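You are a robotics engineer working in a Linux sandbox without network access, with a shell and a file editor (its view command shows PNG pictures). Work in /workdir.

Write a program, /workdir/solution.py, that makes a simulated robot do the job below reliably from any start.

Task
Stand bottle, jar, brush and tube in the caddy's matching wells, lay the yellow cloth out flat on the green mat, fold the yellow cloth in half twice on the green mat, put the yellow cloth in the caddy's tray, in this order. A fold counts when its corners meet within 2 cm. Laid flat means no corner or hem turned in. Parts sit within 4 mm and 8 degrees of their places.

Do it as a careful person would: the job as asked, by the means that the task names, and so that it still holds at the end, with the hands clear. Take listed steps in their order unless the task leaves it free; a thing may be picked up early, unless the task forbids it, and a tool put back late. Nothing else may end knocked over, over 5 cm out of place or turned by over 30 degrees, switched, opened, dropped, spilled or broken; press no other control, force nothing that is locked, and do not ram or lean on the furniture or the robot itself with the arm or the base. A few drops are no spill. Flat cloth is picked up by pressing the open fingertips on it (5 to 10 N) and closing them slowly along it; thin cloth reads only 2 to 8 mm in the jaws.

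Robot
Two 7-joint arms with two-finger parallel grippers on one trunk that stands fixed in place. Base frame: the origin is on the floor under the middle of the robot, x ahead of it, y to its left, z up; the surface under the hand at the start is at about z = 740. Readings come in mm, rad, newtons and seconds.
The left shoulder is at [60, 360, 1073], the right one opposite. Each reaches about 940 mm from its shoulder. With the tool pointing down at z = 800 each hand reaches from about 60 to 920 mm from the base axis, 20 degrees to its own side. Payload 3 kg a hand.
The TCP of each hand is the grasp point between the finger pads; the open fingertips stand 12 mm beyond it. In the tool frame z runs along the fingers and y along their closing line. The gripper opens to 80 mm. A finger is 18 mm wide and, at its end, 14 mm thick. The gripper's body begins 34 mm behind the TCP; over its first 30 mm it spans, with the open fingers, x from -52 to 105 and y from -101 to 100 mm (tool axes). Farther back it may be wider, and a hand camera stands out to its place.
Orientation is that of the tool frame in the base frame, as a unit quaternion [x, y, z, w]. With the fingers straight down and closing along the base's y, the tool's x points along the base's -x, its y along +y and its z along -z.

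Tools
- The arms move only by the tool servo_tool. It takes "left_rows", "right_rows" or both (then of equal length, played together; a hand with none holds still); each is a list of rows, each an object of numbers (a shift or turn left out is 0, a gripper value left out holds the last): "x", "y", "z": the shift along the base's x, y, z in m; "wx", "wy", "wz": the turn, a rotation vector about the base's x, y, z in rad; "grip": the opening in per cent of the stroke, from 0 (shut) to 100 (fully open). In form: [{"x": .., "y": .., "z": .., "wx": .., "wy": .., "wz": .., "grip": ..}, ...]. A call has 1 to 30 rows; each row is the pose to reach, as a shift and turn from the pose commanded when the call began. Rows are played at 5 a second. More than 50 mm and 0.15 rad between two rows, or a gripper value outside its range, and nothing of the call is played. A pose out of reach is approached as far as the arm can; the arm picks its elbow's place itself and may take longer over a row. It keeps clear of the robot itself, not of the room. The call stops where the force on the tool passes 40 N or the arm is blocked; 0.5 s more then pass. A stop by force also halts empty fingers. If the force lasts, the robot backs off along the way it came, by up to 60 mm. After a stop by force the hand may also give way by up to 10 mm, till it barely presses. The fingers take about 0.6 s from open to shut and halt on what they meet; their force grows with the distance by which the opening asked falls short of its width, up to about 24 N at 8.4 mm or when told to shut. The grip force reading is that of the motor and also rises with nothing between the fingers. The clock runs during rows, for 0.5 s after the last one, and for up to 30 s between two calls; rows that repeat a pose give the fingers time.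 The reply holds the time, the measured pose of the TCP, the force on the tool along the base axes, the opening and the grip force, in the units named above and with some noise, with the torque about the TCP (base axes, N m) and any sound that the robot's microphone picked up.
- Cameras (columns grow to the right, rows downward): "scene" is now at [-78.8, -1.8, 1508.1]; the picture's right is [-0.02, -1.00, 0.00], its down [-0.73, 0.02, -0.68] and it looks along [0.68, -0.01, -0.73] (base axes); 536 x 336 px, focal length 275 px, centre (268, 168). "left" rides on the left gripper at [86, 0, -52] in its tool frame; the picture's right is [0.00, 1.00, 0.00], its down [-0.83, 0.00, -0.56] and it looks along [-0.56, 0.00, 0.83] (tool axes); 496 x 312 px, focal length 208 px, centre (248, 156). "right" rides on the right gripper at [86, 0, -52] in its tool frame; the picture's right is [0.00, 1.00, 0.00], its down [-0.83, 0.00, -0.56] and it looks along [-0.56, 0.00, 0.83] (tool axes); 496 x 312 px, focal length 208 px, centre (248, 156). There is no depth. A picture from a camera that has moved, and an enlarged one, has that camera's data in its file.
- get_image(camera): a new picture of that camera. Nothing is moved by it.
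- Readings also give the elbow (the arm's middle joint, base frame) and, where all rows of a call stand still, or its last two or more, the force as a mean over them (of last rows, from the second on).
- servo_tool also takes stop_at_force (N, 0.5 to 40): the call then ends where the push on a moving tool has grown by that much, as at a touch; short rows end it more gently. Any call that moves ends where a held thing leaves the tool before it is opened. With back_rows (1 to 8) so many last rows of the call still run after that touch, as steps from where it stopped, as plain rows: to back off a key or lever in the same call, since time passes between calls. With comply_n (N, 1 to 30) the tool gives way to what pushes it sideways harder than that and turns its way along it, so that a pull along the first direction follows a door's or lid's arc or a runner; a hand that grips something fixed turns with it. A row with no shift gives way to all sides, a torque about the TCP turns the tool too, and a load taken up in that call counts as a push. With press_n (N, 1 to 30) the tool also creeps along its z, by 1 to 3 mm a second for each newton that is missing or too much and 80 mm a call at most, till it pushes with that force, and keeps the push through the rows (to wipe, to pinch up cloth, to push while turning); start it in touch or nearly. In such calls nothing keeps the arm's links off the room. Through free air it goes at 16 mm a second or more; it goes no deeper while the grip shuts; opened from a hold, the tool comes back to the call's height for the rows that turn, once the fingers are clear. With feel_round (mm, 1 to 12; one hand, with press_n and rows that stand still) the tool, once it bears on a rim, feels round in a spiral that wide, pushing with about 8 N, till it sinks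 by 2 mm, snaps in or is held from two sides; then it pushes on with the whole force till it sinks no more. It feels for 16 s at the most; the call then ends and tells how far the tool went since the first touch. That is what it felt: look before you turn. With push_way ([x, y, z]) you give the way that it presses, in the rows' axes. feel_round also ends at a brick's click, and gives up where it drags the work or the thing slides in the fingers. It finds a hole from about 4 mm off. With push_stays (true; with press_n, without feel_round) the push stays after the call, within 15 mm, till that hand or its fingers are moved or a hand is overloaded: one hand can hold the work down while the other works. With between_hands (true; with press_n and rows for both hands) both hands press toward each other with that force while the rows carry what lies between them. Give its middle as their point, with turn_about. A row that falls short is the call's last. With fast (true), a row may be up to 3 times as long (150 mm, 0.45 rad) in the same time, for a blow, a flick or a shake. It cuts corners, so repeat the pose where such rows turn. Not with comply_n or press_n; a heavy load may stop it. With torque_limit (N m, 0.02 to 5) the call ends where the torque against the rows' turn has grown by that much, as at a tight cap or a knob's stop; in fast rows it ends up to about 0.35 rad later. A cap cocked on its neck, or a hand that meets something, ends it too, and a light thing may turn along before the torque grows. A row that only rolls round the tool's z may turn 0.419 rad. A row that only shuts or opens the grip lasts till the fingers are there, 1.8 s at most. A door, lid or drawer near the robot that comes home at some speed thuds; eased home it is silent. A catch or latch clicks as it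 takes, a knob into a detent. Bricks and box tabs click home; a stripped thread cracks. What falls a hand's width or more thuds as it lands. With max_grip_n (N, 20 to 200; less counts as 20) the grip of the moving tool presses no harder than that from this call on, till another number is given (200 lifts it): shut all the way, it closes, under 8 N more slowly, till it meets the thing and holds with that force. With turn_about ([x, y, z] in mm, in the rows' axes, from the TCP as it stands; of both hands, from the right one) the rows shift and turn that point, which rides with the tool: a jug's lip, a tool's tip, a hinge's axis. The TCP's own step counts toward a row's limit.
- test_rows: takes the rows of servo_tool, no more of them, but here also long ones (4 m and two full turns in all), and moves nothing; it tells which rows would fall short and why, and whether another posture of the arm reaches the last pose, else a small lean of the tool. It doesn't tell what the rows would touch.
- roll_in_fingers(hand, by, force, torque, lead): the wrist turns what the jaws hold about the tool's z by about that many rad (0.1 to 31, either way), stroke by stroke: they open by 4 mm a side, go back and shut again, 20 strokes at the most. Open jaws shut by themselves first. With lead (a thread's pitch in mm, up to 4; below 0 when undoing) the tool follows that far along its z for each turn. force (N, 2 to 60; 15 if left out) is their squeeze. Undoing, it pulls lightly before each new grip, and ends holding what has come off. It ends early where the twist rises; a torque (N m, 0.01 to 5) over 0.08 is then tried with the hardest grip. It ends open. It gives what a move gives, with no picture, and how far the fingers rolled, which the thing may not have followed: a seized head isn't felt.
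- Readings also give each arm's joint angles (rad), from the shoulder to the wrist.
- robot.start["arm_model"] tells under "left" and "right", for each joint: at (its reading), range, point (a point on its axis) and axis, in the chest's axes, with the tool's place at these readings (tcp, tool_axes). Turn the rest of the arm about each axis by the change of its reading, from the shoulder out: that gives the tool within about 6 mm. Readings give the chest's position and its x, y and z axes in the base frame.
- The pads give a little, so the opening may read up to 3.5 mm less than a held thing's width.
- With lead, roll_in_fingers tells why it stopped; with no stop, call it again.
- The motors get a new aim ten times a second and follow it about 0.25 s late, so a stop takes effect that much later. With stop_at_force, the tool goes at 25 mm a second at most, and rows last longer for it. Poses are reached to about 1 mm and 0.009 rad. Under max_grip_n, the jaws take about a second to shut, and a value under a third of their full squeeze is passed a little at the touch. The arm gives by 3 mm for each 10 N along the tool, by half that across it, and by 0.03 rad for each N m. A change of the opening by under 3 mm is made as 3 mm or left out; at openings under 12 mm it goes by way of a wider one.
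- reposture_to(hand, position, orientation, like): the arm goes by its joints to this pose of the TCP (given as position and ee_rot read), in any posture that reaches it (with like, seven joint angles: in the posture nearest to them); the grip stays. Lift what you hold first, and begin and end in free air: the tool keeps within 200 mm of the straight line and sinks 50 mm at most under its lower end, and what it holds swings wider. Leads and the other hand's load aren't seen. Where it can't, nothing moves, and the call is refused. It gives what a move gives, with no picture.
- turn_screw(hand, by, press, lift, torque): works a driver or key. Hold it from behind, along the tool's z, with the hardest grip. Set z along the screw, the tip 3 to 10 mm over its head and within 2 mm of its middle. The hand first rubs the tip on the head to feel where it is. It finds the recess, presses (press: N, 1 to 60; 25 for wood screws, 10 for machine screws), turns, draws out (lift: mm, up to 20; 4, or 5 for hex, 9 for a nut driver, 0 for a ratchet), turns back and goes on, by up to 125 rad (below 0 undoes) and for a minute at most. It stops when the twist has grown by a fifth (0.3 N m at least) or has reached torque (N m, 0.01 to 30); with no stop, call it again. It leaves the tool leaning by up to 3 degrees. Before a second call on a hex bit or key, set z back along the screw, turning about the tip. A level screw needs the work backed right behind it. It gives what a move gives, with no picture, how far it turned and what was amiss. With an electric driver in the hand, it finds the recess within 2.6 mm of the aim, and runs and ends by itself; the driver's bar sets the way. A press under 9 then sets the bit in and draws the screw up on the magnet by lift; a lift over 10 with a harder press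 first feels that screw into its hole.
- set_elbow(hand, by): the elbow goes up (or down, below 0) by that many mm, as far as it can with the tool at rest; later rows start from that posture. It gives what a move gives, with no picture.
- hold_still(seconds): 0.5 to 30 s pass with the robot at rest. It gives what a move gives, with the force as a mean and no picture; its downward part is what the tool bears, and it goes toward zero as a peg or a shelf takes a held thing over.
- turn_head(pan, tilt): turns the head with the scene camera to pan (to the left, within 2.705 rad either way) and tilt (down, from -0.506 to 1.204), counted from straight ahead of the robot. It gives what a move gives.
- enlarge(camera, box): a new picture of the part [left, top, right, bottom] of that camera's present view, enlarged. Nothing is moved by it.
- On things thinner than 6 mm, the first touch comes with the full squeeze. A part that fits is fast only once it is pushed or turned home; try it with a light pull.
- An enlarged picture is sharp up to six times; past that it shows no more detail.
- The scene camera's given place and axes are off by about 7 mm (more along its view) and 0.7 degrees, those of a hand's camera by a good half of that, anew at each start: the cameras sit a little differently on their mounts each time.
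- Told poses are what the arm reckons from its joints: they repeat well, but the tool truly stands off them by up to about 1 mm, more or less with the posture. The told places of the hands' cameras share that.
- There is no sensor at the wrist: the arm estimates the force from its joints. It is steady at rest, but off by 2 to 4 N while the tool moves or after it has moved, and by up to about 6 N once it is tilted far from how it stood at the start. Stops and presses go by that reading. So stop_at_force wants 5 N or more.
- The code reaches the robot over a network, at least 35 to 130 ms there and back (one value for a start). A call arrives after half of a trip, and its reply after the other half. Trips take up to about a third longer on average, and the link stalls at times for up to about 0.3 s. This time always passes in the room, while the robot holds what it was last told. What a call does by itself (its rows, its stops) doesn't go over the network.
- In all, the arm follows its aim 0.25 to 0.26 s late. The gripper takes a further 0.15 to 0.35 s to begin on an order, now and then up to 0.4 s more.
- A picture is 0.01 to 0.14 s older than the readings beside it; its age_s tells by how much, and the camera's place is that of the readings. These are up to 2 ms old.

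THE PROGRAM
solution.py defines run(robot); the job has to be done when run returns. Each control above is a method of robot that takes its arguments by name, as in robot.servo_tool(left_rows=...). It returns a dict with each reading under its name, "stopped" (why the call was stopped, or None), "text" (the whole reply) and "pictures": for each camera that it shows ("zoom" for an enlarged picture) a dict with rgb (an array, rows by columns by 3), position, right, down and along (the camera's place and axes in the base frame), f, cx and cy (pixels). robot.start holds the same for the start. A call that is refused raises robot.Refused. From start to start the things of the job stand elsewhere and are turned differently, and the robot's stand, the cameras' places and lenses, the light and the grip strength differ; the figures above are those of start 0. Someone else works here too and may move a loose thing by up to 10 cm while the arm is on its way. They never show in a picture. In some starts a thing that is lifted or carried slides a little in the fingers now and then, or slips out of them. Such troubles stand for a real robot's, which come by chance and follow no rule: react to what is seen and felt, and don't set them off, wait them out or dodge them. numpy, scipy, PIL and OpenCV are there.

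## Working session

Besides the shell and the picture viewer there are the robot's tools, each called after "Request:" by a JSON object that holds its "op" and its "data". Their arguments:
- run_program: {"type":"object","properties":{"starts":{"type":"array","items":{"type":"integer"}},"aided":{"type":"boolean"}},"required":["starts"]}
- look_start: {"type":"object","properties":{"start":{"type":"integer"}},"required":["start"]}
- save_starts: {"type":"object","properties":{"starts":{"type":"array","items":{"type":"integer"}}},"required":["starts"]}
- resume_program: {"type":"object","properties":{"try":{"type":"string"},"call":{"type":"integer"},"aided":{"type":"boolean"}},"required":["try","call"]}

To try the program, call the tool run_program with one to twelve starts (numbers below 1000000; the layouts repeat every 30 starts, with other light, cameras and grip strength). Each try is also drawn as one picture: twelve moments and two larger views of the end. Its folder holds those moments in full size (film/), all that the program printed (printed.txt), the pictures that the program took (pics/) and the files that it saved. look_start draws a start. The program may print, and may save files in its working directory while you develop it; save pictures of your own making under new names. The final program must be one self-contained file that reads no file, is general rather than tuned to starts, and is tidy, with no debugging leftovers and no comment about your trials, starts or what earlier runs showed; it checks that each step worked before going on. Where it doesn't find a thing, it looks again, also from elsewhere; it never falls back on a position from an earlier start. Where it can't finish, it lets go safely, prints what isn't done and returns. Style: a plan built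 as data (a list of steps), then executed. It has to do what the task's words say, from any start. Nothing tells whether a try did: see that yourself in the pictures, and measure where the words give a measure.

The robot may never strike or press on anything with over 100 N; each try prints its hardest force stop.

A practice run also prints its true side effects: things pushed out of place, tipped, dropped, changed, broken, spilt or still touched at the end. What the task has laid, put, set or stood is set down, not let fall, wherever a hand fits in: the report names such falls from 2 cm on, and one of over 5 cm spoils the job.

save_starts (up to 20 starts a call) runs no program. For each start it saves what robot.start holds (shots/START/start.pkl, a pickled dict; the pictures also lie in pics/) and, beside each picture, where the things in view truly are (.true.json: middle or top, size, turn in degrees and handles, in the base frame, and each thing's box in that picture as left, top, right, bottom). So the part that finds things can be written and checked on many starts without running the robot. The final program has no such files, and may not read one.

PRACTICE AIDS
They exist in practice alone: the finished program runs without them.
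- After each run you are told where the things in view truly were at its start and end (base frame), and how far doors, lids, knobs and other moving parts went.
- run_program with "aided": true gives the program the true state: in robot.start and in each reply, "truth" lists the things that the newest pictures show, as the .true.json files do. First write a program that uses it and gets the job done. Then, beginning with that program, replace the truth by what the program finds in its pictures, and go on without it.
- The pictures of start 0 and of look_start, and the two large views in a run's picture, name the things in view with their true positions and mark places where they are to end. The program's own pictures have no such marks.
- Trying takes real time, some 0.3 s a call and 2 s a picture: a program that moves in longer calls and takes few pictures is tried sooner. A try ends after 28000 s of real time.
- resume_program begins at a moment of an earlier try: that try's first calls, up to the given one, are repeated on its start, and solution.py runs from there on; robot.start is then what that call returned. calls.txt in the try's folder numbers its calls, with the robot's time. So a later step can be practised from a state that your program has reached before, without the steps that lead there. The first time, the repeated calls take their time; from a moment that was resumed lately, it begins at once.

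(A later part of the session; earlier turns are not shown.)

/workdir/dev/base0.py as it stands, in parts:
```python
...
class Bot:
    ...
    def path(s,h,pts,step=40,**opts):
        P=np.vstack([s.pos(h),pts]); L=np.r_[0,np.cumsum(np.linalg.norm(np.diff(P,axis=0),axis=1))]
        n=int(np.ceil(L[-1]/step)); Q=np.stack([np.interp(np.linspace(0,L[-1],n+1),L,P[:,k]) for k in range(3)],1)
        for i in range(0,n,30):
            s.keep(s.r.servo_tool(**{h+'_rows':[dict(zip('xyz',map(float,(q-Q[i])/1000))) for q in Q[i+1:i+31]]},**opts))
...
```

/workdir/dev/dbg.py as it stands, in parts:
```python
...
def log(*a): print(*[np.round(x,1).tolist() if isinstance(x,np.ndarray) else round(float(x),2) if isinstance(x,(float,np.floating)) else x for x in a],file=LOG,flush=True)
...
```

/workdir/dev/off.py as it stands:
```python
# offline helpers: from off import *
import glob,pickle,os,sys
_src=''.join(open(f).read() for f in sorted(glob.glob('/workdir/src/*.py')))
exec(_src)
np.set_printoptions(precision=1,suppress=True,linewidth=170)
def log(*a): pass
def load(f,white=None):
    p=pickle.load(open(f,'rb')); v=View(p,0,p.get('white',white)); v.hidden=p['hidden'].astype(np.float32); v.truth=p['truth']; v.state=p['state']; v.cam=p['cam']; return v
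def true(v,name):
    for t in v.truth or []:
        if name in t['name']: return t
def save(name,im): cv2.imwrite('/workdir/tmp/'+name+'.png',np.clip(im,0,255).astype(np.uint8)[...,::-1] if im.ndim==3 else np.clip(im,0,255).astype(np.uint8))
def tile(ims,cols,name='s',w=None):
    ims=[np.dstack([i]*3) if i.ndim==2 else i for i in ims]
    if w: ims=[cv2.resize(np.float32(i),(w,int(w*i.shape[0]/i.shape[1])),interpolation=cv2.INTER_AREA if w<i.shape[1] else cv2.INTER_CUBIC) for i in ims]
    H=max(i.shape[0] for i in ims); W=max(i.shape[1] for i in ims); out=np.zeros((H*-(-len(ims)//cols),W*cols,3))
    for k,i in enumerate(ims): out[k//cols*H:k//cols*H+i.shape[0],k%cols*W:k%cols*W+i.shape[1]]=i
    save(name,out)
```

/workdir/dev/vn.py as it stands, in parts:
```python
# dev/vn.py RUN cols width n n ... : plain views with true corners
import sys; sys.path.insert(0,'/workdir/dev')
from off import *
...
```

Request:
{"op": "run_program", "data": {"starts": [0,1,2,3,6,7,8,11,14,17,20,24], "aided": true}}

```text
start 0: the program ran to its end; ended at 1162 s after 719 calls; force stops 0; side effects: none; picture: runs/054_start0/film.png
truly, at the start (base frame, mm): alcohol bottle middle [477.0, 152.0, 788.0], turned -45.0 degrees; flux jar middle [481.0, 7.0, 765.0], turned -45.0 degrees; dusting brush middle [407.0, 74.0, 783.0], turned -45.0 degrees; swab tube middle [548.0, 81.0, 778.0], turned -45.0 degrees; yellow cloth middle [819.0, -204.0, 758.0], its own corners [[892.0, -138.0, 741.0], [866.0, -225.0, 741.0], [788.0, -258.0, 744.0], [729.0, -131.0, 741.0]], 21% lying open; caddy's tray top [481.0, 78.0, 744.0], turned -45.0 degrees; cleaning caddy middle [506.0, 103.0, 751.0], turned -45.0 degrees
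truly, at the end (base frame, mm): alcohol bottle middle [524.0, 240.0, 788.0], turned -45.0 degrees; flux jar middle [569.0, 194.0, 765.0], turned -45.0 degrees; dusting brush middle [613.0, 152.0, 783.0], turned -45.0 degrees; swab tube middle [648.0, 116.0, 778.0], turned -45.0 degrees; yellow cloth middle [691.0, -83.0, 759.0], its own corners [[726.0, -63.0, 754.0], [710.0, -61.0, 743.0], [661.0, 9.0, 750.0], [759.0, -106.0, 741.0]], 21% lying open; green mat top [827.0, -191.0, 740.0], turned -45.0 degrees; caddy's tray top [481.0, 78.0, 744.0], turned -45.0 degrees; cleaning caddy middle [505.0, 103.0, 751.0], turned -45.0 degrees
Not done: lay the cloth out flat on the mat

start 1: the program ran to its end; ended at 1122 s after 709 calls; force stops 0; side effects: none; picture: runs/054_start1/film.png
truly, at the start (base frame, mm): alcohol bottle middle [477.0, 223.0, 788.0], turned -45.0 degrees; flux jar middle [481.0, 78.0, 765.0], turned -45.0 degrees; dusting brush middle [407.0, 145.0, 783.0], turned -45.0 degrees; swab tube middle [548.0, 152.0, 778.0], turned -45.0 degrees; yellow cloth middle [819.0, -133.0, 758.0], its own corners [[892.0, -68.0, 741.0], [866.0, -154.0, 741.0], [788.0, -187.0, 744.0], [729.0, -60.0, 741.0]], 21% lying open; green mat top [827.0, -120.0, 740.0], turned -45.0 degrees; caddy's tray top [481.0, 148.0, 744.0], turned -45.0 degrees; cleaning caddy middle [506.0, 173.0, 751.0], turned -45.0 degrees
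truly, at the end (base frame, mm): alcohol bottle middle [524.0, 310.0, 788.0], turned -45.0 degrees; flux jar middle [569.0, 264.0, 765.0], turned -48.0 degrees; dusting brush middle [611.0, 222.0, 783.0], turned -45.0 degrees; swab tube middle [647.0, 188.0, 778.0], turned -45.0 degrees; yellow cloth middle [702.0, -78.0, 748.0], its own corners [[757.0, -252.0, 741.0], [672.0, -155.0, 744.0], [730.0, 113.0, 741.0], [551.0, -62.0, 741.0]], 53% lying open; green mat top [827.0, -120.0, 740.0], turned -45.0 degrees; caddy's tray top [481.0, 149.0, 744.0], turned -45.0 degrees; cleaning caddy middle [505.0, 173.0, 751.0], turned -45.0 degrees
Not done: lay the cloth out flat on the mat

start 2: the program ran to its end; ended at 1192 s after 712 calls; force stops 0; side effects: none; picture: runs/054_start2/film.png
truly, at the start (base frame, mm): alcohol bottle middle [477.0, 152.0, 788.0], turned -45.0 degrees; flux jar middle [481.0, 7.0, 765.0], turned -45.0 degrees; dusting brush middle [407.0, 74.0, 783.0], turned -45.0 degrees; swab tube middle [548.0, 81.0, 778.0], turned -45.0 degrees; yellow cloth middle [819.0, -204.0, 758.0], its own corners [[892.0, -138.0, 741.0], [866.0, -225.0, 741.0], [788.0, -258.0, 744.0], [729.0, -131.0, 741.0]], 21% lying open; green mat top [827.0, -191.0, 740.0], turned -45.0 degrees; caddy's tray top [481.0, 78.0, 744.0], turned -45.0 degrees; cleaning caddy middle [506.0, 103.0, 751.0], turned -45.0 degrees
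truly, at the end (base frame, mm): alcohol bottle middle [524.0, 241.0, 788.0], turned -45.0 degrees; flux jar middle [569.0, 195.0, 765.0], turned -45.0 degrees; dusting brush middle [613.0, 153.0, 783.0], turned -45.0 degrees; swab tube middle [647.0, 117.0, 778.0], turned -45.0 degrees; yellow cloth middle [710.0, -121.0, 746.0], its own corners [[651.0, -265.0, 742.0], [540.0, -102.0, 741.0], [763.0, 75.0, 741.0], [778.0, -105.0, 741.0]], 61% lying open; green mat top [827.0, -191.0, 740.0], turned -45.0 degrees; caddy's tray top [481.0, 78.0, 744.0], turned -45.0 degrees; cleaning caddy middle [506.0, 103.0, 751.0], turned -45.0 degrees
Not done: lay the cloth out flat on the mat

start 3: the program ran to its end; ended at 1138 s after 691 calls; force stops 0; side effects: none; picture: runs/054_start3/film.png
truly, at the start (base frame, mm): alcohol bottle middle [442.0, 187.0, 788.0], turned -45.0 degrees; flux jar middle [445.0, 42.0, 765.0], turned -45.0 degrees; dusting brush middle [371.0, 110.0, 783.0], turned -45.0 degrees; swab tube middle [513.0, 117.0, 778.0], turned -45.0 degrees; yellow cloth middle [784.0, -168.0, 758.0], its own corners [[857.0, -103.0, 741.0], [831.0, -190.0, 741.0], [752.0, -223.0, 744.0], [694.0, -95.0, 741.0]], 21% lying open; green mat top [792.0, -156.0, 740.0], turned -45.0 degrees; caddy's tray top [445.0, 113.0, 744.0], turned -45.0 degrees; cleaning caddy middle [470.0, 138.0, 751.0], turned -45.0 degrees
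truly, at the end (base frame, mm): alcohol bottle middle [489.0, 275.0, 788.0], turned -45.0 degrees; flux jar middle [535.0, 229.0, 765.0], turned -45.0 degrees; dusting brush middle [577.0, 187.0, 783.0], turned -45.0 degrees; swab tube middle [613.0, 151.0, 778.0], turned -45.0 degrees; yellow cloth middle [691.0, -85.0, 745.0], its own corners [[488.0, -83.0, 741.0], [693.0, 112.0, 741.0], [862.0, -110.0, 746.0], [689.0, -274.0, 741.0]], 85% lying open; green mat top [792.0, -156.0, 740.0], turned -45.0 degrees; caddy's tray top [446.0, 113.0, 744.0], turned -45.0 degrees; cleaning caddy middle [470.0, 138.0, 751.0], turned -45.0 degrees
Not done: lay the cloth out flat on the mat

start 6: the program ran to its end; ended at 1113 s after 705 calls; force stops 0; side effects: none; picture: runs/054_start6/film.png
truly, at the start (base frame, mm): alcohol bottle middle [442.0, 187.0, 788.0], turned -45.0 degrees; flux jar middle [445.0, 42.0, 765.0], turned -45.0 degrees; dusting brush middle [371.0, 110.0, 783.0], turned -45.0 degrees; swab tube middle [513.0, 117.0, 778.0], turned -45.0 degrees; yellow cloth middle [784.0, -168.0, 758.0], its own corners [[857.0, -103.0, 741.0], [831.0, -190.0, 741.0], [752.0, -223.0, 744.0], [694.0, -95.0, 741.0]], 21% lying open; green mat top [792.0, -156.0, 740.0], turned -45.0 degrees; caddy's tray top [445.0, 113.0, 744.0], turned -45.0 degrees; cleaning caddy middle [470.0, 138.0, 751.0], turned -45.0 degrees
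truly, at the end (base frame, mm): alcohol bottle middle [489.0, 275.0, 788.0], turned -45.0 degrees; flux jar middle [534.0, 228.0, 765.0], turned -45.0 degrees; dusting brush middle [577.0, 187.0, 783.0], turned -45.0 degrees; swab tube middle [613.0, 151.0, 778.0], turned -46.0 degrees; yellow cloth middle [452.0, 110.0, 749.0], its own corners [[474.0, 11.0, 745.0], [468.0, 12.0, 748.0], [486.0, 18.0, 756.0], [467.0, 18.0, 755.0]], 26% lying open; green mat top [792.0, -156.0, 740.0], turned -45.0 degrees; caddy's tray top [445.0, 113.0, 744.0], turned -45.0 degrees; cleaning caddy middle [470.0, 138.0, 751.0], turned -45.0 degrees
Not done: find the cloth

start 7: the program ran to its end; ended at 1135 s after 693 calls; force stops 0; side effects: none; picture: runs/054_start7/film.png
truly, at the start (base frame, mm): alcohol bottle middle [477.0, 223.0, 788.0], turned -45.0 degrees; flux jar middle [481.0, 78.0, 765.0], turned -45.0 degrees; dusting brush middle [407.0, 145.0, 783.0], turned -45.0 degrees; swab tube middle [548.0, 152.0, 778.0], turned -45.0 degrees; yellow cloth middle [819.0, -133.0, 758.0], its own corners [[892.0, -68.0, 741.0], [866.0, -154.0, 741.0], [788.0, -187.0, 744.0], [729.0, -60.0, 741.0]], 21% lying open; green mat top [827.0, -120.0, 740.0], turned -45.0 degrees; caddy's tray top [481.0, 148.0, 744.0], turned -45.0 degrees; cleaning caddy middle [506.0, 173.0, 751.0], turned -45.0 degrees
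truly, at the end (base frame, mm): alcohol bottle middle [524.0, 309.0, 788.0], turned -45.0 degrees; flux jar middle [570.0, 265.0, 765.0], turned -41.0 degrees; dusting brush middle [612.0, 222.0, 783.0], turned -45.0 degrees; swab tube middle [647.0, 187.0, 778.0], turned -45.0 degrees; yellow cloth middle [712.0, -42.0, 744.0], its own corners [[717.0, 159.0, 745.0], [523.0, -41.0, 753.0], [725.0, -242.0, 749.0], [895.0, -62.0, 741.0]], 87% lying open; green mat top [827.0, -120.0, 740.0], turned -45.0 degrees; caddy's tray top [481.0, 149.0, 744.0], turned -45.0 degrees; cleaning caddy middle [506.0, 173.0, 751.0], turned -45.0 degrees
Not done: lay the cloth out flat on the mat

start 8: the program ran to its end; ended at 1106 s after 665 calls; force stops 0; side effects: none; picture: runs/054_start8/film.png
truly, at the start (base frame, mm): alcohol bottle middle [442.0, 258.0, 788.0], turned -45.0 degrees; flux jar middle [445.0, 113.0, 765.0], turned -45.0 degrees; dusting brush middle [371.0, 180.0, 783.0], turned -45.0 degrees; swab tube middle [513.0, 187.0, 778.0], turned -45.0 degrees; yellow cloth middle [784.0, -98.0, 758.0], its own corners [[857.0, -32.0, 741.0], [831.0, -119.0, 741.0], [752.0, -152.0, 744.0], [694.0, -24.0, 741.0]], 21% lying open; green mat top [792.0, -85.0, 740.0], turned -45.0 degrees; caddy's tray top [445.0, 184.0, 744.0], turned -45.0 degrees; cleaning caddy middle [470.0, 209.0, 751.0], turned -45.0 degrees
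truly, at the end (base frame, mm): alcohol bottle middle [487.0, 347.0, 788.0], turned -45.0 degrees; flux jar middle [532.0, 302.0, 765.0], turned -46.0 degrees; dusting brush middle [576.0, 259.0, 783.0], turned -45.0 degrees; swab tube middle [612.0, 225.0, 778.0], turned -45.0 degrees; yellow cloth middle [687.0, -26.0, 742.0], its own corners [[690.0, 179.0, 746.0], [527.0, -33.0, 741.0], [696.0, -228.0, 744.0], [886.0, -29.0, 742.0]], 91% lying open; green mat top [792.0, -85.0, 740.0], turned -45.0 degrees; caddy's tray top [445.0, 185.0, 744.0], turned -45.0 degrees; cleaning caddy middle [470.0, 209.0, 751.0], turned -45.0 degrees
Not done: lay the cloth out flat on the mat

start 11: the program ran to its end; ended at 1154 s after 644 calls; force stops 0; side effects: none; picture: runs/054_start11/film.png
truly, at the start (base frame, mm): alcohol bottle middle [477.0, 152.0, 788.0], turned -45.0 degrees; flux jar middle [481.0, 7.0, 765.0], turned -45.0 degrees; dusting brush middle [407.0, 74.0, 783.0], turned -45.0 degrees; swab tube middle [548.0, 81.0, 778.0], turned -45.0 degrees; yellow cloth middle [819.0, -204.0, 758.0], its own corners [[892.0, -138.0, 741.0], [866.0, -225.0, 741.0], [788.0, -258.0, 744.0], [729.0, -131.0, 741.0]], 21% lying open; caddy's tray top [481.0, 78.0, 744.0], turned -45.0 degrees; cleaning caddy middle [506.0, 103.0, 751.0], turned -45.0 degrees
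truly, at the end (base frame, mm): alcohol bottle middle [524.0, 241.0, 788.0], turned -45.0 degrees; flux jar middle [568.0, 195.0, 765.0], turned -45.0 degrees; dusting brush middle [613.0, 152.0, 783.0], turned -167.0 degrees; swab tube middle [646.0, 117.0, 778.0], turned -45.0 degrees; yellow cloth middle [680.0, -145.0, 746.0], its own corners [[725.0, 51.0, 754.0], [559.0, -105.0, 750.0], [683.0, -349.0, 741.0], [617.0, -174.0, 758.0]], 56% lying open; green mat top [827.0, -191.0, 740.0], turned -45.0 degrees; caddy's tray top [481.0, 78.0, 744.0], turned -45.0 degrees; cleaning caddy middle [505.0, 103.0, 751.0], turned -45.0 degrees
Not done: lay the cloth out flat on the mat

start 14: the program ran to its end; ended at 1104 s after 688 calls; force stops 0; side effects: none; picture: runs/054_start14/film.png
truly, at the start (base frame, mm): alcohol bottle middle [477.0, 152.0, 788.0], turned -45.0 degrees; flux jar middle [481.0, 7.0, 765.0], turned -45.0 degrees; dusting brush middle [407.0, 74.0, 783.0], turned -45.0 degrees; swab tube middle [548.0, 81.0, 778.0], turned -45.0 degrees; yellow cloth middle [819.0, -204.0, 758.0], its own corners [[892.0, -138.0, 741.0], [866.0, -225.0, 741.0], [788.0, -258.0, 744.0], [729.0, -131.0, 741.0]], 21% lying open; green mat top [827.0, -191.0, 740.0], turned -45.0 degrees; caddy's tray top [481.0, 78.0, 744.0], turned -45.0 degrees; cleaning caddy middle [506.0, 103.0, 751.0], turned -45.0 degrees
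truly, at the end (base frame, mm): alcohol bottle middle [523.0, 241.0, 788.0], turned -45.0 degrees; flux jar middle [570.0, 193.0, 765.0], turned -44.0 degrees; dusting brush middle [612.0, 152.0, 783.0], turned -45.0 degrees; swab tube middle [647.0, 117.0, 778.0], turned -45.0 degrees; yellow cloth middle [718.0, -122.0, 743.0], its own corners [[521.0, -108.0, 741.0], [731.0, 68.0, 741.0], [842.0, -70.0, 747.0], [722.0, -309.0, 754.0]], 82% lying open; green mat top [827.0, -191.0, 740.0], turned -45.0 degrees; caddy's tray top [481.0, 78.0, 744.0], turned -45.0 degrees; cleaning caddy middle [505.0, 103.0, 751.0], turned -45.0 degrees
Not done: lay the cloth out flat on the mat

start 17: the program ran to its end; ended at 1133 s after 686 calls; force stops 0; side effects: none; picture: runs/054_start17/film.png
truly, at the start (base frame, mm): alcohol bottle middle [407.0, 223.0, 788.0], turned -45.0 degrees; flux jar middle [410.0, 78.0, 765.0], turned -45.0 degrees; dusting brush middle [336.0, 145.0, 783.0], turned -45.0 degrees; swab tube middle [477.0, 152.0, 778.0], turned -45.0 degrees; yellow cloth middle [749.0, -133.0, 758.0], its own corners [[822.0, -68.0, 741.0], [795.0, -154.0, 741.0], [717.0, -187.0, 744.0], [659.0, -60.0, 741.0]], 21% lying open; green mat top [757.0, -120.0, 740.0], turned -45.0 degrees; caddy's tray top [410.0, 148.0, 744.0], turned -45.0 degrees; cleaning caddy middle [435.0, 173.0, 751.0], turned -45.0 degrees
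truly, at the end (base frame, mm): alcohol bottle middle [453.0, 310.0, 788.0], turned -45.0 degrees; flux jar middle [500.0, 264.0, 765.0], turned -45.0 degrees; dusting brush middle [541.0, 222.0, 783.0], turned -45.0 degrees; swab tube middle [577.0, 179.0, 780.0], turned -44.0 degrees; yellow cloth middle [416.0, 136.0, 749.0], its own corners [[413.0, 38.0, 753.0], [429.0, 36.0, 749.0], [425.0, 42.0, 748.0], [434.0, 41.0, 754.0]], 27% lying open; green mat top [757.0, -120.0, 740.0], turned -45.0 degrees; caddy's tray top [410.0, 148.0, 744.0], turned -45.0 degrees; cleaning caddy middle [435.0, 173.0, 751.0], turned -45.0 degrees
Not done: leave all items in their wells

start 20: the program ran to its end; ended at 1185 s after 711 calls; force stops 0; side effects: none; picture: runs/054_start20/film.png
truly, at the start (base frame, mm): alcohol bottle middle [477.0, 152.0, 788.0], turned -45.0 degrees; flux jar middle [481.0, 7.0, 765.0], turned -45.0 degrees; dusting brush middle [407.0, 74.0, 783.0], turned -45.0 degrees; swab tube middle [548.0, 81.0, 778.0], turned -45.0 degrees; yellow cloth middle [819.0, -204.0, 758.0], its own corners [[892.0, -138.0, 741.0], [866.0, -225.0, 741.0], [788.0, -258.0, 744.0], [729.0, -131.0, 741.0]], 21% lying open; green mat top [827.0, -191.0, 740.0], turned -45.0 degrees; caddy's tray top [481.0, 78.0, 744.0], turned -45.0 degrees; cleaning caddy middle [506.0, 103.0, 751.0], turned -45.0 degrees
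truly, at the end (base frame, mm): alcohol bottle middle [523.0, 240.0, 788.0], turned -46.0 degrees; flux jar middle [569.0, 192.0, 765.0], turned -45.0 degrees; dusting brush middle [611.0, 151.0, 783.0], turned -45.0 degrees; swab tube middle [648.0, 115.0, 778.0], turned -45.0 degrees; yellow cloth middle [723.0, -109.0, 746.0], its own corners [[767.0, -21.0, 752.0], [730.0, 63.0, 760.0], [534.0, -132.0, 743.0], [759.0, -285.0, 760.0]], 69% lying open; green mat top [827.0, -191.0, 740.0], turned -45.0 degrees; caddy's tray top [481.0, 78.0, 744.0], turned -45.0 degrees; cleaning caddy middle [505.0, 103.0, 751.0], turned -45.0 degrees
Not done: lay the cloth out flat on the mat

start 24: the program ran to its end; ended at 1131 s after 678 calls; force stops 0; side effects: none; picture: runs/054_start24/film.png
truly, at the start (base frame, mm): alcohol bottle middle [407.0, 223.0, 788.0], turned -45.0 degrees; flux jar middle [410.0, 78.0, 765.0], turned -45.0 degrees; dusting brush middle [336.0, 145.0, 783.0], turned -45.0 degrees; swab tube middle [477.0, 152.0, 778.0], turned -45.0 degrees; yellow cloth middle [749.0, -133.0, 758.0], its own corners [[822.0, -68.0, 741.0], [795.0, -154.0, 741.0], [717.0, -187.0, 744.0], [659.0, -60.0, 741.0]], 21% lying open; green mat top [757.0, -120.0, 740.0], turned -45.0 degrees; caddy's tray top [410.0, 148.0, 744.0], turned -45.0 degrees; cleaning caddy middle [435.0, 173.0, 751.0], turned -45.0 degrees
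truly, at the end (base frame, mm): alcohol bottle middle [454.0, 310.0, 788.0], turned -45.0 degrees; flux jar middle [499.0, 265.0, 765.0], turned -45.0 degrees; dusting brush middle [543.0, 222.0, 783.0], turned -45.0 degrees; swab tube middle [581.0, 180.0, 780.0], turned -44.0 degrees; yellow cloth middle [641.0, -39.0, 742.0], its own corners [[661.0, -246.0, 748.0], [441.0, -60.0, 741.0], [623.0, 167.0, 742.0], [837.0, -23.0, 756.0]], 97% lying open; green mat top [757.0, -120.0, 740.0], turned -45.0 degrees; caddy's tray top [410.0, 149.0, 744.0], turned -45.0 degrees; cleaning caddy middle [435.0, 173.0, 751.0], turned -45.0 degrees
Not done: fold the cloth in half
```

```bash
cd /workdir; python dev/lay.py 054
```

```text
0: SPREAD [#45:628 b_15 c_75 d^26] NEAR [#53:791 a^48 b_19 d^19] in [#58:771 a^33 d^15] SIDE [#64:845 b^21] in [#68:822 b^27] SIDE [#74:785 c^41 d^15] in [#78:795 c^33] FLIP [#83:558 b_15] NEAR [#93:832 b_20] in [#97:841] =FLAT@670
     =FOLD1@715
     =FOLD2@782
     SPREAD [#154:372] SPREAD [#166:596 b_44 c_117 d_16] NEAR !an_arm_fell_short_of_i [#172:177] SPREAD !an_arm_fell_short_of_i [#181:176]
1: !stopped_in_row_7_(left SPREAD [#50:531] NEAR [#60:859] =FLAT@386
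     =FOLD1@430
     =FOLD2@494
     =TRAY@549
     SPREAD [#124:593] NEAR [#130:847] =FLAT@726
     =FOLD1@770
     =FOLD2@835
     =TRAY@888
     SPREAD [#188:346] SPREAD [#200:466]
2: SPREAD [#43:517] NEAR [#49:821 c_81] in [#52:834 c_79] FLIP [#57:520 b^33] NEAR !an_arm_fell_short_of_i [#65:236] SPREAD !a_tip_of_the_cloth_lie [#70:385] SPREAD [#83:415] SPREAD [#99:620] NEAR [#107:842 c_69] in [#109:840 c_69] FLIP [#116:524] NEAR [#124:871] =FLAT@884
     =FOLD1@928
     =FOLD2@996
     =TRAY@1053
     SPREAD [#186:537 b_61 c_41 d_14]
3: SPREAD [#52:636 a_28 c^125 d^18] NEAR [#58:733 a_52 c_28 d_77] in [#64:775 a_62 c_21 d_70] FLIP [#69:541 b^18] NEAR [#79:851 b^15 d^59] in [#82:825 b^14] SIDE [#90:855 a^15] =FLAT@653
     =FOLD1@699
     =FOLD2@767
     =TRAY@824
     SPREAD [#150:459] NEAR [#156:709 b_22 c^100 d_26] in [#161:805] SIDE [#167:821] in [#169:821] SIDE [#175:746 b_19 c^55]
6: SPREAD [#46:672 c_151 d_35] NEAR [#54:724 c_49 d_18] in [#60:816] SIDE [#66:842] =FLAT@468
     =FOLD1@512
     =FOLD2@578
     =TRAY@632
     SPREAD !a_tip_of_the_cloth_lie [#124:379] SPREAD [#136:633 b_23 c^132] NEAR [#142:746 b_16 c_65 d^18] in [#147:815 d^15] SIDE [#153:838] =FLAT@944
     =FOLD1@988
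     =FOLD2@1054
     =TRAY@1110
    
7: !stopped_in_row_7_(left SPREAD [#48:574] NEAR [#56:813 c^55] in [#61:806 c^53] FLIP [#66:516 a^100] NEAR [#80:834] =FLAT@557
     =FOLD1@601
     =FOLD2@668
     SPREAD [#137:564 a_25 b^21 c_99 d_39] NEAR !the_cloth_is_no_longer [#141:564 a_24 b^22 c_98 d_39] NEAR !the_cloth_is_no_longer [#145:565 a_25 b^22 c_99 d_38] NEAR !the_cloth_is_no_longer [#149:563 a_24 b^21 c_100 d_41] NEAR !the_cloth_is_no_longer [#153:564 a_25 b^22 c_99 d_38] NEAR !the_cloth_is_no_longer [#157:563 a_25 b^22 c_98 d_42] SPREAD [#171:544] NEAR [#177:792 a^21] in [#182:816] SIDE !the_cloth_lies_out_of_ [#184:816] NEAR [#190:756 a^17 b^34 c_14]
8: SPREAD [#43:481 a^39 b_20 c_90 d_18] NEAR [#51:844] =FLAT@344
     =FOLD1@387
     =FOLD2@452
     =TRAY@506
     SPREAD [#111:548 a_97 c^69 d_59] SPREAD !a_tip_of_the_cloth_lie [#120:472] SPREAD [#136:387] SPREAD !a_tip_of_the_cloth_lie [#145:262] SPREAD [#159:616 a_22 c_131 d_16] NEAR [#165:765 a_37 d_42] in [#171:797 a_38]
11: !stopped_in_row_7_(left RAISE !the_brush_does_not_sta RAISE !stopped_in_row_12_(lef RAISE !the_brush_does_not_sta [#69:193] SPREAD [#81:455] SPREAD [#93:396] SPREAD !stopped_in_row_18_(rig [#104:217] SPREAD [#116:499] SPREAD !a_tip_of_the_cloth_lie [#121:312] SPREAD !a_tip_of_the_cloth_lie [#126:335] SPREAD !a_tip_of_the_cloth_lie [#131:302] SPREAD [#145:648 b_34 c_29 d^20] SPREAD [#157:500 a^24 b_28 c_105 d^14]
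14: SPREAD [#43:703 c_115] NEAR [#49:836 d^14] =FLAT@304
     =FOLD1@350
     =FOLD2@418
     =TRAY@474
     SPREAD [#109:635 c_105 d^19] NEAR [#115:815 d_56] in [#120:804 d_54] FLIP [#127:553 a^14] NEAR [#135:850] =FLAT@780
     =FOLD1@825
     !an_arm_fell_short_of_i SPREAD [#170:378] SPREAD [#184:566 b_31 c_40] NEAR [#190:718 b^23 c^32]
17: SPREAD [#43:664 a_29 b_16 c_113 d^23] NEAR [#49:684 a^31 c^44 d^18] in [#56:813] SIDE !the_cloth_lies_out_of_ [#60:813] NEAR [#66:812 c^19] in [#73:813] SIDE [#79:827] in [#86:807 d^22] SIDE [#94:769 a^24 d^34] in [#98:823 a^17] SPREAD [#110:397] SPREAD !a_tip_of_the_cloth_lie [#119:613 b^20 c^122 d_30] NEAR [#127:848] in [#129:848] =FLAT@955
     =FOLD1@1001
     =FOLD2@1068
     =TRAY@1131
    
20: !stopped_in_row_5_(left !the_bottle_does_not_st SPREAD [#48:423] NEAR [#56:839 a^36] in [#61:850] =FLAT@401
     =FOLD1@444
     =FOLD2@512
     SPREAD !a_tip_of_the_cloth_lie [#115:213] SPREAD !an_arm_fell_short_of_i [#122:237] SPREAD [#134:559 b_64 c^162] SPREAD [#146:277] SPREAD [#158:516] SPREAD [#170:332] SPREAD [#182:632 b^27 c^67 d^21]
24: SPREAD [#45:634 b_26 c^67] NEAR [#53:756 b^19 c_66] in [#56:775 b^15 c_58 d^14] FLIP [#61:506 b^36] NEAR !the_cloth_lies_out_of_ [#67:506 b^37 c^125 d_70] NEAR !the_cloth_lies_out_of_ [#71:505 b^39 c^125 d_71] SPREAD [#83:650 a_26 c_84 d_33] SPREAD [#95:536 a_25 b^69 c^22] SPREAD !a_tip_of_the_cloth_lie [#104:824 a^26 b_25 d^16] SPREAD [#116:362] SPREAD [#128:694 c^82] NEAR [#134:812 a^18 c_50] in [#137:832 c_49] FLIP [#142:570] NEAR [#150:853 d_14] in [#152:853] SIDE [#160:856 c^15] =FLAT@1129
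    
```

```bash
cd /workdir && cat > dev/fo.py <<'EOF'
# dev/fo.py RUN: one line per fold / tray stage
import sys,re,glob,ast,numpy as np
for d in sorted(glob.glob(f'/workdir/runs/{sys.argv[1]}_*'),key=lambda d:int(re.findall(r'start(\d+)',d)[0])):
    o=''; tc=None; s=d.split('start')[-1]
    for l in open(d+'/log.txt'):
        w=l.split()
        if 'TRUE' in l: tc=np.array(ast.literal_eval(re.search(r'\[\[.*\]\]',l)[0])); tag=w[1]; n=w[2]
        def meet(k): return np.sort([np.linalg.norm(tc[i]-tc[j]) for i in range(4) for j in range(i)]).round().astype(int)[k].tolist()
        if l.startswith(' hem'): o+=f'\n{s}: hem'
        elif l.startswith(' brink'): o+=f' {float(w[1]):.0f}'
        elif l.startswith(' snap shut'): o+=f' {w[2]} v{np.sort(tc[:,1])[:2].tolist()} w {w[5]} {w[6]} g {w[8]} {w[9]}'
        elif l.startswith(' far right'): o+=f' s{(np.sort(tc[:,2])[2:]-143).tolist()}'
        elif l.startswith(' snap folded'): m=meet(slice(None)); o+=f' {w[2]} meet {m[:2] if m[-1]>200 else m}'
        elif l.startswith(' snap turned') or l.startswith(' snap drawn') or 'TRUE intray' in l or 'TRUE scooped' in l: o+=f' | {tag} {n} {meet(-1)}'
        elif l.startswith('SETBACK') and not l.split(None,2)[2].startswith(('lay','stand')): o+=' !'+l.split(' : ')[1][:50].strip()
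    print(o,end='')
print()
EOF
python dev/fo.py 054
```

```text
0: hem -208 #101 v[-229, -216] w 10.8 2.4 g 24.5 8.4 s[-3, 18] #107 meet [18, 28]
0: hem -209 #117 v[-230, -223] w 3.2 2.8 g 9.1 24.7 s[9, 18] #123 meet [8, 8, 8, 9, 12, 14] | scooped #131 16 | turned #133 19 | drawn #134 23 | intray #136 22 !the cloth does not lie within the tray ['check_put !the cloth does not lie wholly on the mat ['check_q !the sides of the cloth measure 151, 152, 165, 173
1: hem -206 #64 v[-226, -223] w 2.0 2.2 g 24.7 7.1 s[13, 17] #70 meet [8, 12]
1: hem -205 #80 v[-226, -226] w 3.2 3.6 g 11.1 5.3 s[17, 20] #86 meet [7, 11, 12, 12, 17, 18] | scooped #94 18 | turned #96 27 | drawn #97 29 | intray #99 34
1: hem -206 #134 v[-230, -224] w 2.2 2.0 g 5.4 24.2 s[13, 20] #140 meet [6, 7]
1: hem -205 #150 v[-228, -226] w 2.8 3.4 g 24.3 8.7 s[18, 19] #156 meet [3, 4, 7, 9, 13, 14] | scooped #164 16 | turned #166 20 | drawn #167 23 | intray #169 30
2: hem -208 #128 v[-227, -226] w 2.3 2.3 g 11.4 12.5 s[13, 16] #134 meet [6, 11]
2: hem -208 #144 v[-231, -228] w 2.0 3.2 g 42.3 19.0 s[14, 20] #150 meet [3, 5, 5, 6, 6, 7] | scooped #158 8 | turned #160 12 | drawn #161 28 | intray #163 28
3: hem -203 #94 v[-219, -218] w 2.2 2.6 g 9.1 6.4 s[12, 13] #100 meet [4, 23]
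3: hem -203 #110 v[-228, -221] w 3.0 3.2 g 9.4 20.5 s[14, 22] #116 meet [8, 9, 11, 19, 22, 26] | scooped #124 26 | turned #126 26 | drawn #127 25 | intray #129 24
6: hem -203 #70 v[-225, -223] w 2.0 2.4 g 25.1 4.1 s[17, 18] #76 meet [4, 13]
6: hem -203 #86 v[-228, -225] w 2.4 2.8 g 12.6 13.1 s[19, 21] #92 meet [3, 3, 6, 6, 8, 8] | scooped #100 9 | turned #102 10 | drawn #103 14 | intray #105 15
6: hem -203 #157 v[-229, -219] w 2.0 2.4 g 12.7 5.0 s[11, 24] #163 meet [8, 12]
6: hem -204 #173 v[-231, -223] w 2.4 3.2 g 24.9 7.5 s[18, 26] #179 meet [11, 11, 11, 15, 16, 24] | scooped #187 23 | turned #189 21 | drawn #190 20 | intray #192 21
7: hem -203 #84 v[-223, -222] w 2.5 2.2 g 10.8 11.7 s[15, 17] #90 meet [9, 9]
7: hem -203 #100 v[-226, -220] w 2.7 2.8 g 11.7 14.1 s[13, 20] #106 meet [6, 7, 7, 9, 10, 13] | scooped #114 13 | turned #116 21 | drawn #117 28 | intray #119 36 !the cloth does not lie within the tray ['check_put !the cloth does not lie wholly on the mat ['check_q !the sides of the cloth measure 157, 158, 163, 169
8: hem -205 #55 v[-226, -222] w 2.0 2.0 g 17.9 19.8 s[13, 17] #61 meet [9, 9]
8: hem -205 #71 v[-227, -224] w 2.7 2.7 g 19.2 16.2 s[16, 18] #77 meet [6, 7, 7, 7, 7, 8] | scooped #85 11 | turned #87 27 | drawn #88 29 | intray #90 28
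14: hem -203 #53 v[-223, -214] w 2.1 1.9 g 26.4 13.2 s[9, 16] #59 meet [11, 16]
14: hem -204 #69 v[-230, -217] w 2.9 2.1 g 25.9 4.7 s[13, 15] #75 meet [8, 13, 14, 23, 32, 34] | scooped #83 34 | turned #85 33 | drawn #86 33 | intray #88 34
14: hem -202 #139 v[-224, -214] w 2.3 1.9 g 7.9 12.2 s[9, 19] #145 meet [10, 18]
14: hem -203 !an arm fell short of its aim ['fold_again', 'fold' !the cloth does not lie wholly on the mat ['check_h
17: hem -201 #133 v[-223, -216] w 2.1 2.1 g 23.8 23.6 s[11, 17] #139 meet [5, 10]
17: hem -202 #149 v[-226, -224] w 2.8 3.5 g 23.7 10.1 s[19, 20] #155 meet [3, 6, 7, 8, 9, 11] | scooped #166 14 | turned #168 12 | drawn #169 20 | intray #171 21
20: hem -208 #65 v[-232, -230] w 2.0 2.3 g 13.3 12.4 s[18, 19] #71 meet [7, 12]
20: hem -208 #81 v[-228, -227] w 3.1 3.1 g 11.6 14.3 s[15, 16] #87 meet [4, 4, 6, 10, 12, 13] | scooped #95 13 | turned #97 18 | drawn #98 29 | intray #100 27 !the cloth does not lie within the tray ['check_put !the cloth does not lie wholly on the mat ['check_q !the sides of the cloth measure 150, 161, 165, 168
```

```bash
cd /workdir && cat > dev/fd.py <<'EOF'
# dev/fd.py RUN [starts]: true corners through each fold, in a fixed order (near l, near r, far r, far l)
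import sys,re,glob,ast,numpy as np
for d in sorted(glob.glob(f'/workdir/runs/{sys.argv[1]}_*'),key=lambda d:int(re.findall(r'start(\d+)',d)[0])):
    s=d.split('start')[-1]
    if sys.argv[2:] and s not in sys.argv[2:]: continue
    L=open(d+'/log.txt').read().split('\n')
    for i,l in enumerate(L):
        if l.startswith(' hem'):
            T={}; far=[]
            for k in L[i+1:i+24]:
                if 'TRUE' in k and k.split()[1] not in T: T[k.split()[1]]=(np.array(ast.literal_eval(re.search(r'\[\[.*\]\]',k)[0])),k.split()[2])
                if k.startswith(' far'): far.append(ast.literal_eval(re.search(r'\[.*\]',k)[0]))
                if k.startswith(' snap folded') or k.startswith('SETBACK'): break
            if 'folded' not in T: continue
            c=T['hem'][0]; o=np.argsort(c[:,1]); near=sorted(o[:2],key=lambda j:c[j,0]); fr=sorted(o[2:],key=lambda j:c[j,0])
            f=lambda t,idx:' '.join('%d,%d,%d'%tuple(T[t][0][j]) for j in idx)
            print(f"{s} {T['hem'][1]} seen {np.round(ast.literal_eval(l[5:])).astype(int).tolist()} true {f('hem',near)} | slid {f('slid',near)} | shut {f('shut',near)} | apex {f('apex',near)}")
            print(f"     far seen {np.round(far).astype(int).tolist()} true {f('apex',fr)} | down {f('down',near)} / {f('down',fr)} | end {f('folded',near)} / {f('folded',fr)}")
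EOF
python dev/fd.py 054
```

```text
0 #99 seen [[-244, -176], [34, -188]] true -254,-179,6 35,-187,1 | slid -291,-226,-23 -6,-220,-15 | shut -274,-216,-8 -7,-229,14 | apex -274,-197,140 -8,-186,161
     far seen [[-306, -35], [-16, -23]] true -305,-38,3 -16,-23,7 | down -288,-62,3 -23,-34,28 / -305,-21,2 -14,-17,3 | end -299,-32,17 -24,-13,17 / -305,-9,2 -12,-11,4
0 #115 seen [[-232, -181], [-85, -184]] true -90,-172,17 -89,-184,4 | slid -92,-221,16 -91,-232,0 | shut -91,-223,13 -93,-230,16 | apex -91,-187,152 -93,-187,161
     far seen [[-239, -22], [-93, -30]] true -111,-35,19 -94,-29,2 | down -97,-42,27 -98,-40,36 / -98,-18,7 -95,-18,1 | end -99,-16,8 -96,-14,15 / -102,-8,6 -98,-12,1
1 #62 seen [[-269, -171], [19, -162]] true -268,-163,13 18,-159,7 | slid -290,-223,8 -6,-228,-2 | shut -291,-223,13 -6,-226,14 | apex -291,-183,156 -6,-185,160
     far seen [[-289, -23], [2, -24]] true -288,-19,1 2,-28,1 | down -288,-34,24 -4,-37,28 / -289,-8,1 3,-9,1 | end -289,-7,3 -1,-5,5 / -291,5,1 3,1,1
1 #78 seen [[-239, -184], [-81, -179]] true -93,-176,5 -88,-180,1 | slid -93,-224,3 -90,-223,-11 | shut -96,-226,15 -91,-226,14 | apex -98,-183,160 -93,-184,163
     far seen [[-228, -23], [-77, -27]] true -92,-26,4 -80,-24,1 | down -89,-39,30 -84,-40,33 / -93,-11,4 -83,-8,1 | end -83,-16,9 -81,-18,15 / -92,-11,3 -81,-8,1
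1 #132 seen [[-267, -164], [20, -160]] true -270,-161,9 21,-158,1 | slid -291,-228,7 -1,-219,-12 | shut -286,-230,16 -2,-224,14 | apex -287,-182,163 -2,-185,156
     far seen [[-296, -19], [-3, -18]] true -296,-23,13 -4,-20,1 | down -291,-29,30 -6,-30,28 / -298,-13,10 -6,-4,1 | end -292,5,5 -4,-2,8 / -298,5,4 -3,0,1
1 #148 seen [[-238, -183], [-81, -179]] true -88,-177,9 -86,-178,1 | slid -91,-228,4 -88,-222,-12 | shut -95,-228,17 -92,-226,14 | apex -95,-184,162 -92,-184,161
     far seen [[-231, -23], [-78, -24]] true -81,-22,3 -81,-28,4 | down -89,-35,34 -87,-36,33 / -83,-3,5 -86,-4,6 | end -86,-8,5 -84,-12,13 / -83,-3,2 -86,-4,3
2 #126 seen [[-265, -167], [25, -160]] true -266,-164,5 27,-158,1 | slid -291,-228,3 -1,-222,-13 | shut -290,-226,14 -6,-227,14 | apex -291,-185,156 -6,-187,159
     far seen [[-292, -22], [-2, -21]] true -292,-26,2 -1,-23,8 | down -291,-34,25 -7,-33,29 / -294,-16,1 -1,-10,6 | end -293,-6,5 -6,-7,13 / -293,-1,2 1,-4,5
2 #142 seen [[-238, -184], [-83, -181]] true -89,-177,14 -86,-184,5 | slid -87,-227,8 -85,-232,0 | shut -91,-228,16 -90,-231,17 | apex -89,-185,157 -88,-186,163
     far seen [[-233, -23], [-82, -28]] true -88,-30,6 -83,-30,3 | down -88,-41,30 -87,-40,36 / -88,-18,2 -83,-21,1 | end -85,-13,5 -83,-12,7 / -88,-11,2 -83,-14,1
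3 #92 seen [[-275, -164], [15, -163]] true -266,-163,12 16,-162,6 | slid -283,-227,2 0,-219,-5 | shut -274,-218,11 1,-219,11 | apex -273,-180,155 0,-180,156
     far seen [[-302, -24], [-9, -18]] true -301,-28,1 -19,-25,14 | down -282,-35,20 -8,-31,22 / -302,-17,1 -12,-15,6 | end -281,-25,3 -7,-14,5 / -302,-15,1 -11,-14,5
3 #108 seen [[-235, -182], [-78, -178]] true -86,-180,6 -85,-175,6 | slid -90,-226,1 -90,-222,1 | shut -95,-228,18 -90,-221,12 | apex -96,-181,165 -90,-182,157
     far seen [[-233, -17], [-83, -24]] true -97,-42,3 -88,-22,1 | down -93,-34,37 -87,-37,30 / -98,-33,3 -89,-12,1 | end -87,-8,9 -85,-18,6 / -98,-31,3 -88,-12,1
6 #68 seen [[-276, -156], [16, -165]] true -276,-153,1 16,-163,6 | slid -292,-214,-15 -3,-223,-6 | shut -288,-225,16 -4,-223,14 | apex -289,-180,161 -4,-180,160
     far seen [[-295, -19], [-2, -26]] true -292,-21,9 -4,-28,1 | down -291,-30,29 -6,-37,28 / -293,-9,6 -4,-18,1 | end -292,-12,15 -4,-9,4 / -296,-6,4 -2,-8,1
6 #84 seen [[-238, -181], [-79, -178]] true -88,-177,5 -86,-177,1 | slid -90,-224,-1 -88,-223,-9 | shut -96,-228,18 -92,-225,16 | apex -98,-181,164 -94,-182,162
     far seen [[-238, -19], [-82, -24]] true -91,-26,15 -86,-22,5 | down -98,-33,37 -93,-34,36 / -90,-15,12 -87,-12,7 | end -91,-8,9 -88,-13,8 / -87,-13,5 -86,-11,3
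6 #155 seen [[-268, -156], [17, -161]] true -265,-159,7 19,-158,7 | slid -284,-228,-13 -3,-222,4 | shut -281,-229,18 -2,-219,11 | apex -282,-182,167 -3,-182,154
     far seen [[-300, -23], [-8, -17]] true -300,-26,3 -15,-16,2 | down -288,-34,32 -9,-30,21 / -301,-18,2 -12,-12,1 | end -291,-8,6 -8,-16,6 / -302,-12,2 -11,-10,1
6 #171 seen [[-236, -179], [-81, -180]] true -95,-181,7 -86,-176,1 | slid -96,-229,1 -88,-222,-5 | shut -104,-231,19 -92,-223,12 | apex -104,-181,169 -91,-183,161
     far seen [[-234, -14], [-87, -25]] true -90,-22,2 -87,-32,6 | down -105,-34,39 -93,-36,32 / -88,-15,2 -84,-25,2 | end -96,-7,10 -87,-20,11 / -87,-15,1 -82,-25,2
7 #82 seen [[-267, -161], [20, -180]] true -269,-158,1 18,-177,2 | slid -291,-223,-2 -7,-223,-5 | shut -291,-222,13 -11,-223,15 | apex -290,-180,158 -11,-181,160
     far seen [[-292, -14], [1, -14]] true -291,-17,1 1,-16,2 | down -288,-26,25 -10,-26,29 / -292,-8,1 0,1,3 | end -290,-1,8 -4,-1,6 / -291,4,1 4,1,2
7 #98 seen [[-234, -180], [-81, -183]] true -88,-176,5 -86,-185,2 | slid -92,-218,-1 -91,-226,-8 | shut -95,-220,14 -95,-226,16 | apex -95,-181,156 -95,-181,163
     far seen [[-243, -18], [-88, -30]] true -98,-23,8 -93,-22,1 | down -100,-42,29 -101,-41,37 / -95,-14,8 -91,-15,1 | end -96,-19,7 -93,-18,13 / -95,-13,6 -90,-14,1
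8 #53 seen [[-270, -161], [18, -165]] true -267,-161,7 19,-160,3 | slid -288,-227,-5 -4,-223,-4 | shut -284,-226,15 -4,-222,13 | apex -284,-182,160 -5,-183,156
     far seen [[-296, -24], [-2, -23]] true -295,-24,4 -4,-24,2 | down -287,-35,28 -7,-36,25 / -295,-13,2 -3,-14,2 | end -290,-6,4 -4,-9,7 / -297,0,3 -2,-2,2
8 #69 seen [[-237, -183], [-79, -179]] true -94,-179,7 -87,-180,2 | slid -95,-226,0 -89,-224,-8 | shut -97,-227,18 -90,-224,15 | apex -97,-182,161 -91,-183,159
     far seen [[-229, -19], [-75, -25]] true -85,-30,4 -80,-24,3 | down -90,-37,34 -83,-38,33 / -85,-19,4 -81,-13,3 | end -85,-10,3 -80,-15,7 / -85,-17,3 -80,-12,1
14 #51 seen [[-268, -166], [21, -159]] true -269,-165,5 21,-154,2 | slid -287,-225,-4 0,-215,1 | shut -283,-223,16 2,-214,8 | apex -285,-180,159 2,-180,152
     far seen [[-298, -17], [-7, -16]] true -293,-25,16 -11,-13,1 | down -289,-29,28 -3,-30,18 / -291,-11,19 -11,-6,1 | end -288,-1,8 -2,-20,7 / -296,4,14 -10,-7,1
14 #67 seen [[-214, -183], [-75, -186]] true -97,-186,8 -83,-177,1 | slid -112,-227,0 -97,-216,-2 | shut -116,-230,14 -101,-217,10 | apex -115,-176,158 -102,-181,156
     far seen [[-256, -14], [-103, -20]] true -116,-24,7 -112,-15,15 | down -135,-10,8 -121,-33,25 / -110,-27,7 -105,-17,14 | end -134,-7,3 -115,-20,6 / -109,-26,6 -103,-17,13
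14 #137 seen [[-272, -157], [22, -160]] true -273,-154,1 17,-154,1 | slid -292,-216,-13 -4,-208,-11 | shut -286,-224,16 -3,-214,9 | apex -288,-180,162 -3,-182,152
     far seen [[-298, -15], [-8, -10]] true -300,-19,2 -11,-9,3 | down -293,-26,29 -10,-23,18 / -300,-5,4 -11,-3,2 | end -295,6,10 -6,-18,12 / -300,9,2 -9,-4,1
17 #131 seen [[-262, -160], [24, -170]] true -258,-161,4 25,-159,11 | slid -285,-224,-4 -5,-217,7 | shut -283,-223,16 -6,-216,11 | apex -282,-178,160 -8,-179,154
     far seen [[-297, -11], [-8, -17]] true -297,-22,12 -8,-13,7 | down -288,-22,28 -11,-28,23 / -298,-1,7 -9,-6,6 | end -289,1,8 -9,-13,5 / -299,3,7 -8,-8,4
17 #147 seen [[-235, -185], [-79, -181]] true -89,-179,5 -83,-180,4 | slid -94,-222,-3 -88,-224,-4 | shut -96,-226,16 -91,-224,14 | apex -96,-179,163 -90,-181,162
     far seen [[-232, -18], [-80, -26]] true -85,-30,7 -84,-21,7 | down -93,-36,35 -88,-36,35 / -86,-22,7 -85,-14,9 | end -91,-12,9 -85,-16,8 / -86,-21,4 -83,-14,6
20 #63 seen [[-273, -174], [13, -166]] true -267,-176,4 13,-166,5 | slid -285,-232,-8 -5,-232,-2 | shut -283,-232,16 -6,-230,16 | apex -283,-186,162 -7,-186,161
     far seen [[-300, -23], [-4, -26]] true -298,-22,1 -6,-24,2 | down -288,-34,30 -10,-36,29 / -299,-9,1 -7,-10,2 | end -292,-6,3 -10,-9,5 / -302,0,1 -6,-4,2
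20 #79 seen [[-242, -185], [-82, -184]] true -96,-179,4 -90,-182,2 | slid -93,-226,0 -88,-226,-5 | shut -96,-228,13 -93,-227,13 | apex -96,-186,158 -92,-187,159
     far seen [[-231, -17], [-77, -31]] true -85,-33,3 -78,-24,1 | down -90,-43,30 -86,-43,32 / -84,-22,5 -77,-15,1 | end -83,-14,8 -80,-17,8 / -83,-14,4 -77,-7,1
```

```bash
cd /workdir && grep -h STOP runs/054_start*/log.txt | cut -c1-120 | sed 's/STOP [0-9.]* //; s/row [0-9]*//' | sort | uniq -c | sort -rn | head; cat > /tmp/t.py <<'EOF'
import sys; sys.path.insert(0,'/workdir/dev')
from off import *
for s in (17,24):
    last=None
    for f in sorted(glob.glob(f'/workdir/runs/054_start{s}/views/*.pkl')):
        p=pickle.load(open(f,'rb')); t=[t for t in p['truth'] or [] if 'tube' in t['name']]
        if t:
            c=t[0]['centre']
            if last is None or np.abs(np.subtract(c,last)).max()>1: print(s,f[-7:],p['state']['time'],c,t[0]['tilt'])
            last=c
EOF
python /tmp/t.py; grep -n "SETBACK" runs/054_start17/log.txt | tail -2 | cut -c1-200;  grep -h "fell short" runs/054_start*/log.txt | cut -c1-200; grep -h TEXT runs/054_start*/log.txt | cut -c1-250
```

```text
     93 stopped in  (right hand): the force on the tool changed by as much as was asked; the 
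     49 stopped in  (left hand): the force on the tool changed by as much as was asked; the c
     47 stopped in  (right hand): the force on the tool changed by as much as was asked; the
      9 stopped in  (left hand): the held thing left the tool; the commanded pose is now the 
      8 stopped in  (right hand): the held thing left the tool; the commanded pose is now the
      1 stopped in  (right hand): the held thing left the tool; the commanded pose is now th
      1 stopped in  (left hand): the held thing left the tool; the commanded pose is now the
      1 stopped in  (left hand): the force on the tool changed by as much as was asked; the 
17 001.pkl 2.2 [477.0, 152.0, 778.0] 0
17 026.pkl 165.8 [576.0, 187.0, 778.0] 0
17 113.pkl 850.7 [577.0, 179.0, 780.0] 16
24 001.pkl 3.3 [477.0, 152.0, 778.0] 0
24 026.pkl 178.2 [577.0, 188.0, 778.0] 0
24 074.pkl 507.6 [581.0, 180.0, 780.0] 16
321:SETBACK 892.7 lay the cloth out flat : the sides of the cloth measure 168, 277, 289, 299 mm ['check_flat', 'expect']
339:SETBACK 947.5 lay the cloth out flat : a corner of the cloth is turned in ['check_flat']
SETBACK 1048.8 lay the cloth out flat : an arm fell short of its aim ['lay_out', 'throw_near_edge', 'throw_flat']
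SETBACK 1136.2 lay the cloth out flat : an arm fell short of its aim ['lay_out', 'spread', 'find_an_edge']
SETBACK 862.7 fold the cloth in half : an arm fell short of its aim ['fold_again', 'fold', 'grip_hem']
SETBACK 419.1 lay the cloth out flat : an arm fell short of its aim ['lay_out', 'throw_turned_over', 'throw_near_edge']
SETBACK 689.0 lay the cloth out flat : an arm fell short of its aim ['lay_out', 'spread', 'find_an_edge']
TEXT 1048.8 right hand out of reach, approached as far as the arm can: row 1 (row 1: the arm would meet the other arm; short by 45.0 mm and 0.0 rad)
TEXT 1136.2 left hand out of reach, approached as far as the arm can: row 5 (row 5: the arm would meet the other arm; short by 35.0 mm and 0.07 rad)
TEXT 862.7 left hand out of reach, approached as far as the arm can: row 1 (row 1: the arm would meet the other arm; short by 14.0 mm and 0.035 rad)
TEXT 694.8 left hand out of reach, approached as far as the arm can: row 20 (row 20: the arm would meet the other arm; short by 4.0 mm and 0.0 rad)
TEXT 695.9 left hand out of reach, approached as far as the arm can: row 2 (row 2: the arm would meet the other arm; short by 6.0 mm and 0.0 rad)
TEXT 419.1 left hand out of reach, approached as far as the arm can: row 1 (row 1: the arm would meet the other arm; short by 64.0 mm and 0.0 rad)
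TEXT 689.0 left hand out of reach, approached as far as the arm can: row 4 (row 4: the arm would meet the other arm; short by 23.0 mm and 0.07 rad)
TEXT 395.7 left hand out of reach, approached as far as the arm can: row 7 (row 7: the arm would meet the other arm; short by 6.0 mm and 0.0 rad)
TEXT 396.5 left hand out of reach, approached as far as the arm can: row 1 (row 1: the arm would meet the other arm; short by 4.0 mm and 0.0 rad)
TEXT 1006.3 left hand out of reach, approached as far as the arm can: row 8 (row 8: the arm would meet the other arm; short by 9.0 mm and 0.0 rad)
TEXT 1007.1 left hand out of reach, approached as far as the arm can: row 1 (row 1: the arm would meet the other arm; short by 6.0 mm and 0.0 rad)
TEXT 1060.1 left hand out of reach, approached as far as the arm can: row 8 (row 8: the arm would meet the other arm; short by 7.0 mm and 0.0 rad)
TEXT 1061.2 left hand out of reach, approached as far as the arm can: row 2 (row 2: the arm would meet the other arm; short by 7.0 mm and 0.0 rad)
TEXT 1064.1 left hand out of reach, approached as far as the arm can: row 3 (row 3: the arm would meet the other arm; short by 6.0 mm and 0.052 rad)
TEXT 1043.5 left hand out of reach, approached as far as the arm can: row 20 (row 20: the arm would meet the other arm; short by 10.0 mm and 0.0 rad)
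TEXT 1045.7 left hand out of reach, approached as far as the arm can: row 3 (row 3: the arm would meet the other arm; short by 7.0 mm and 0.0 rad)
```

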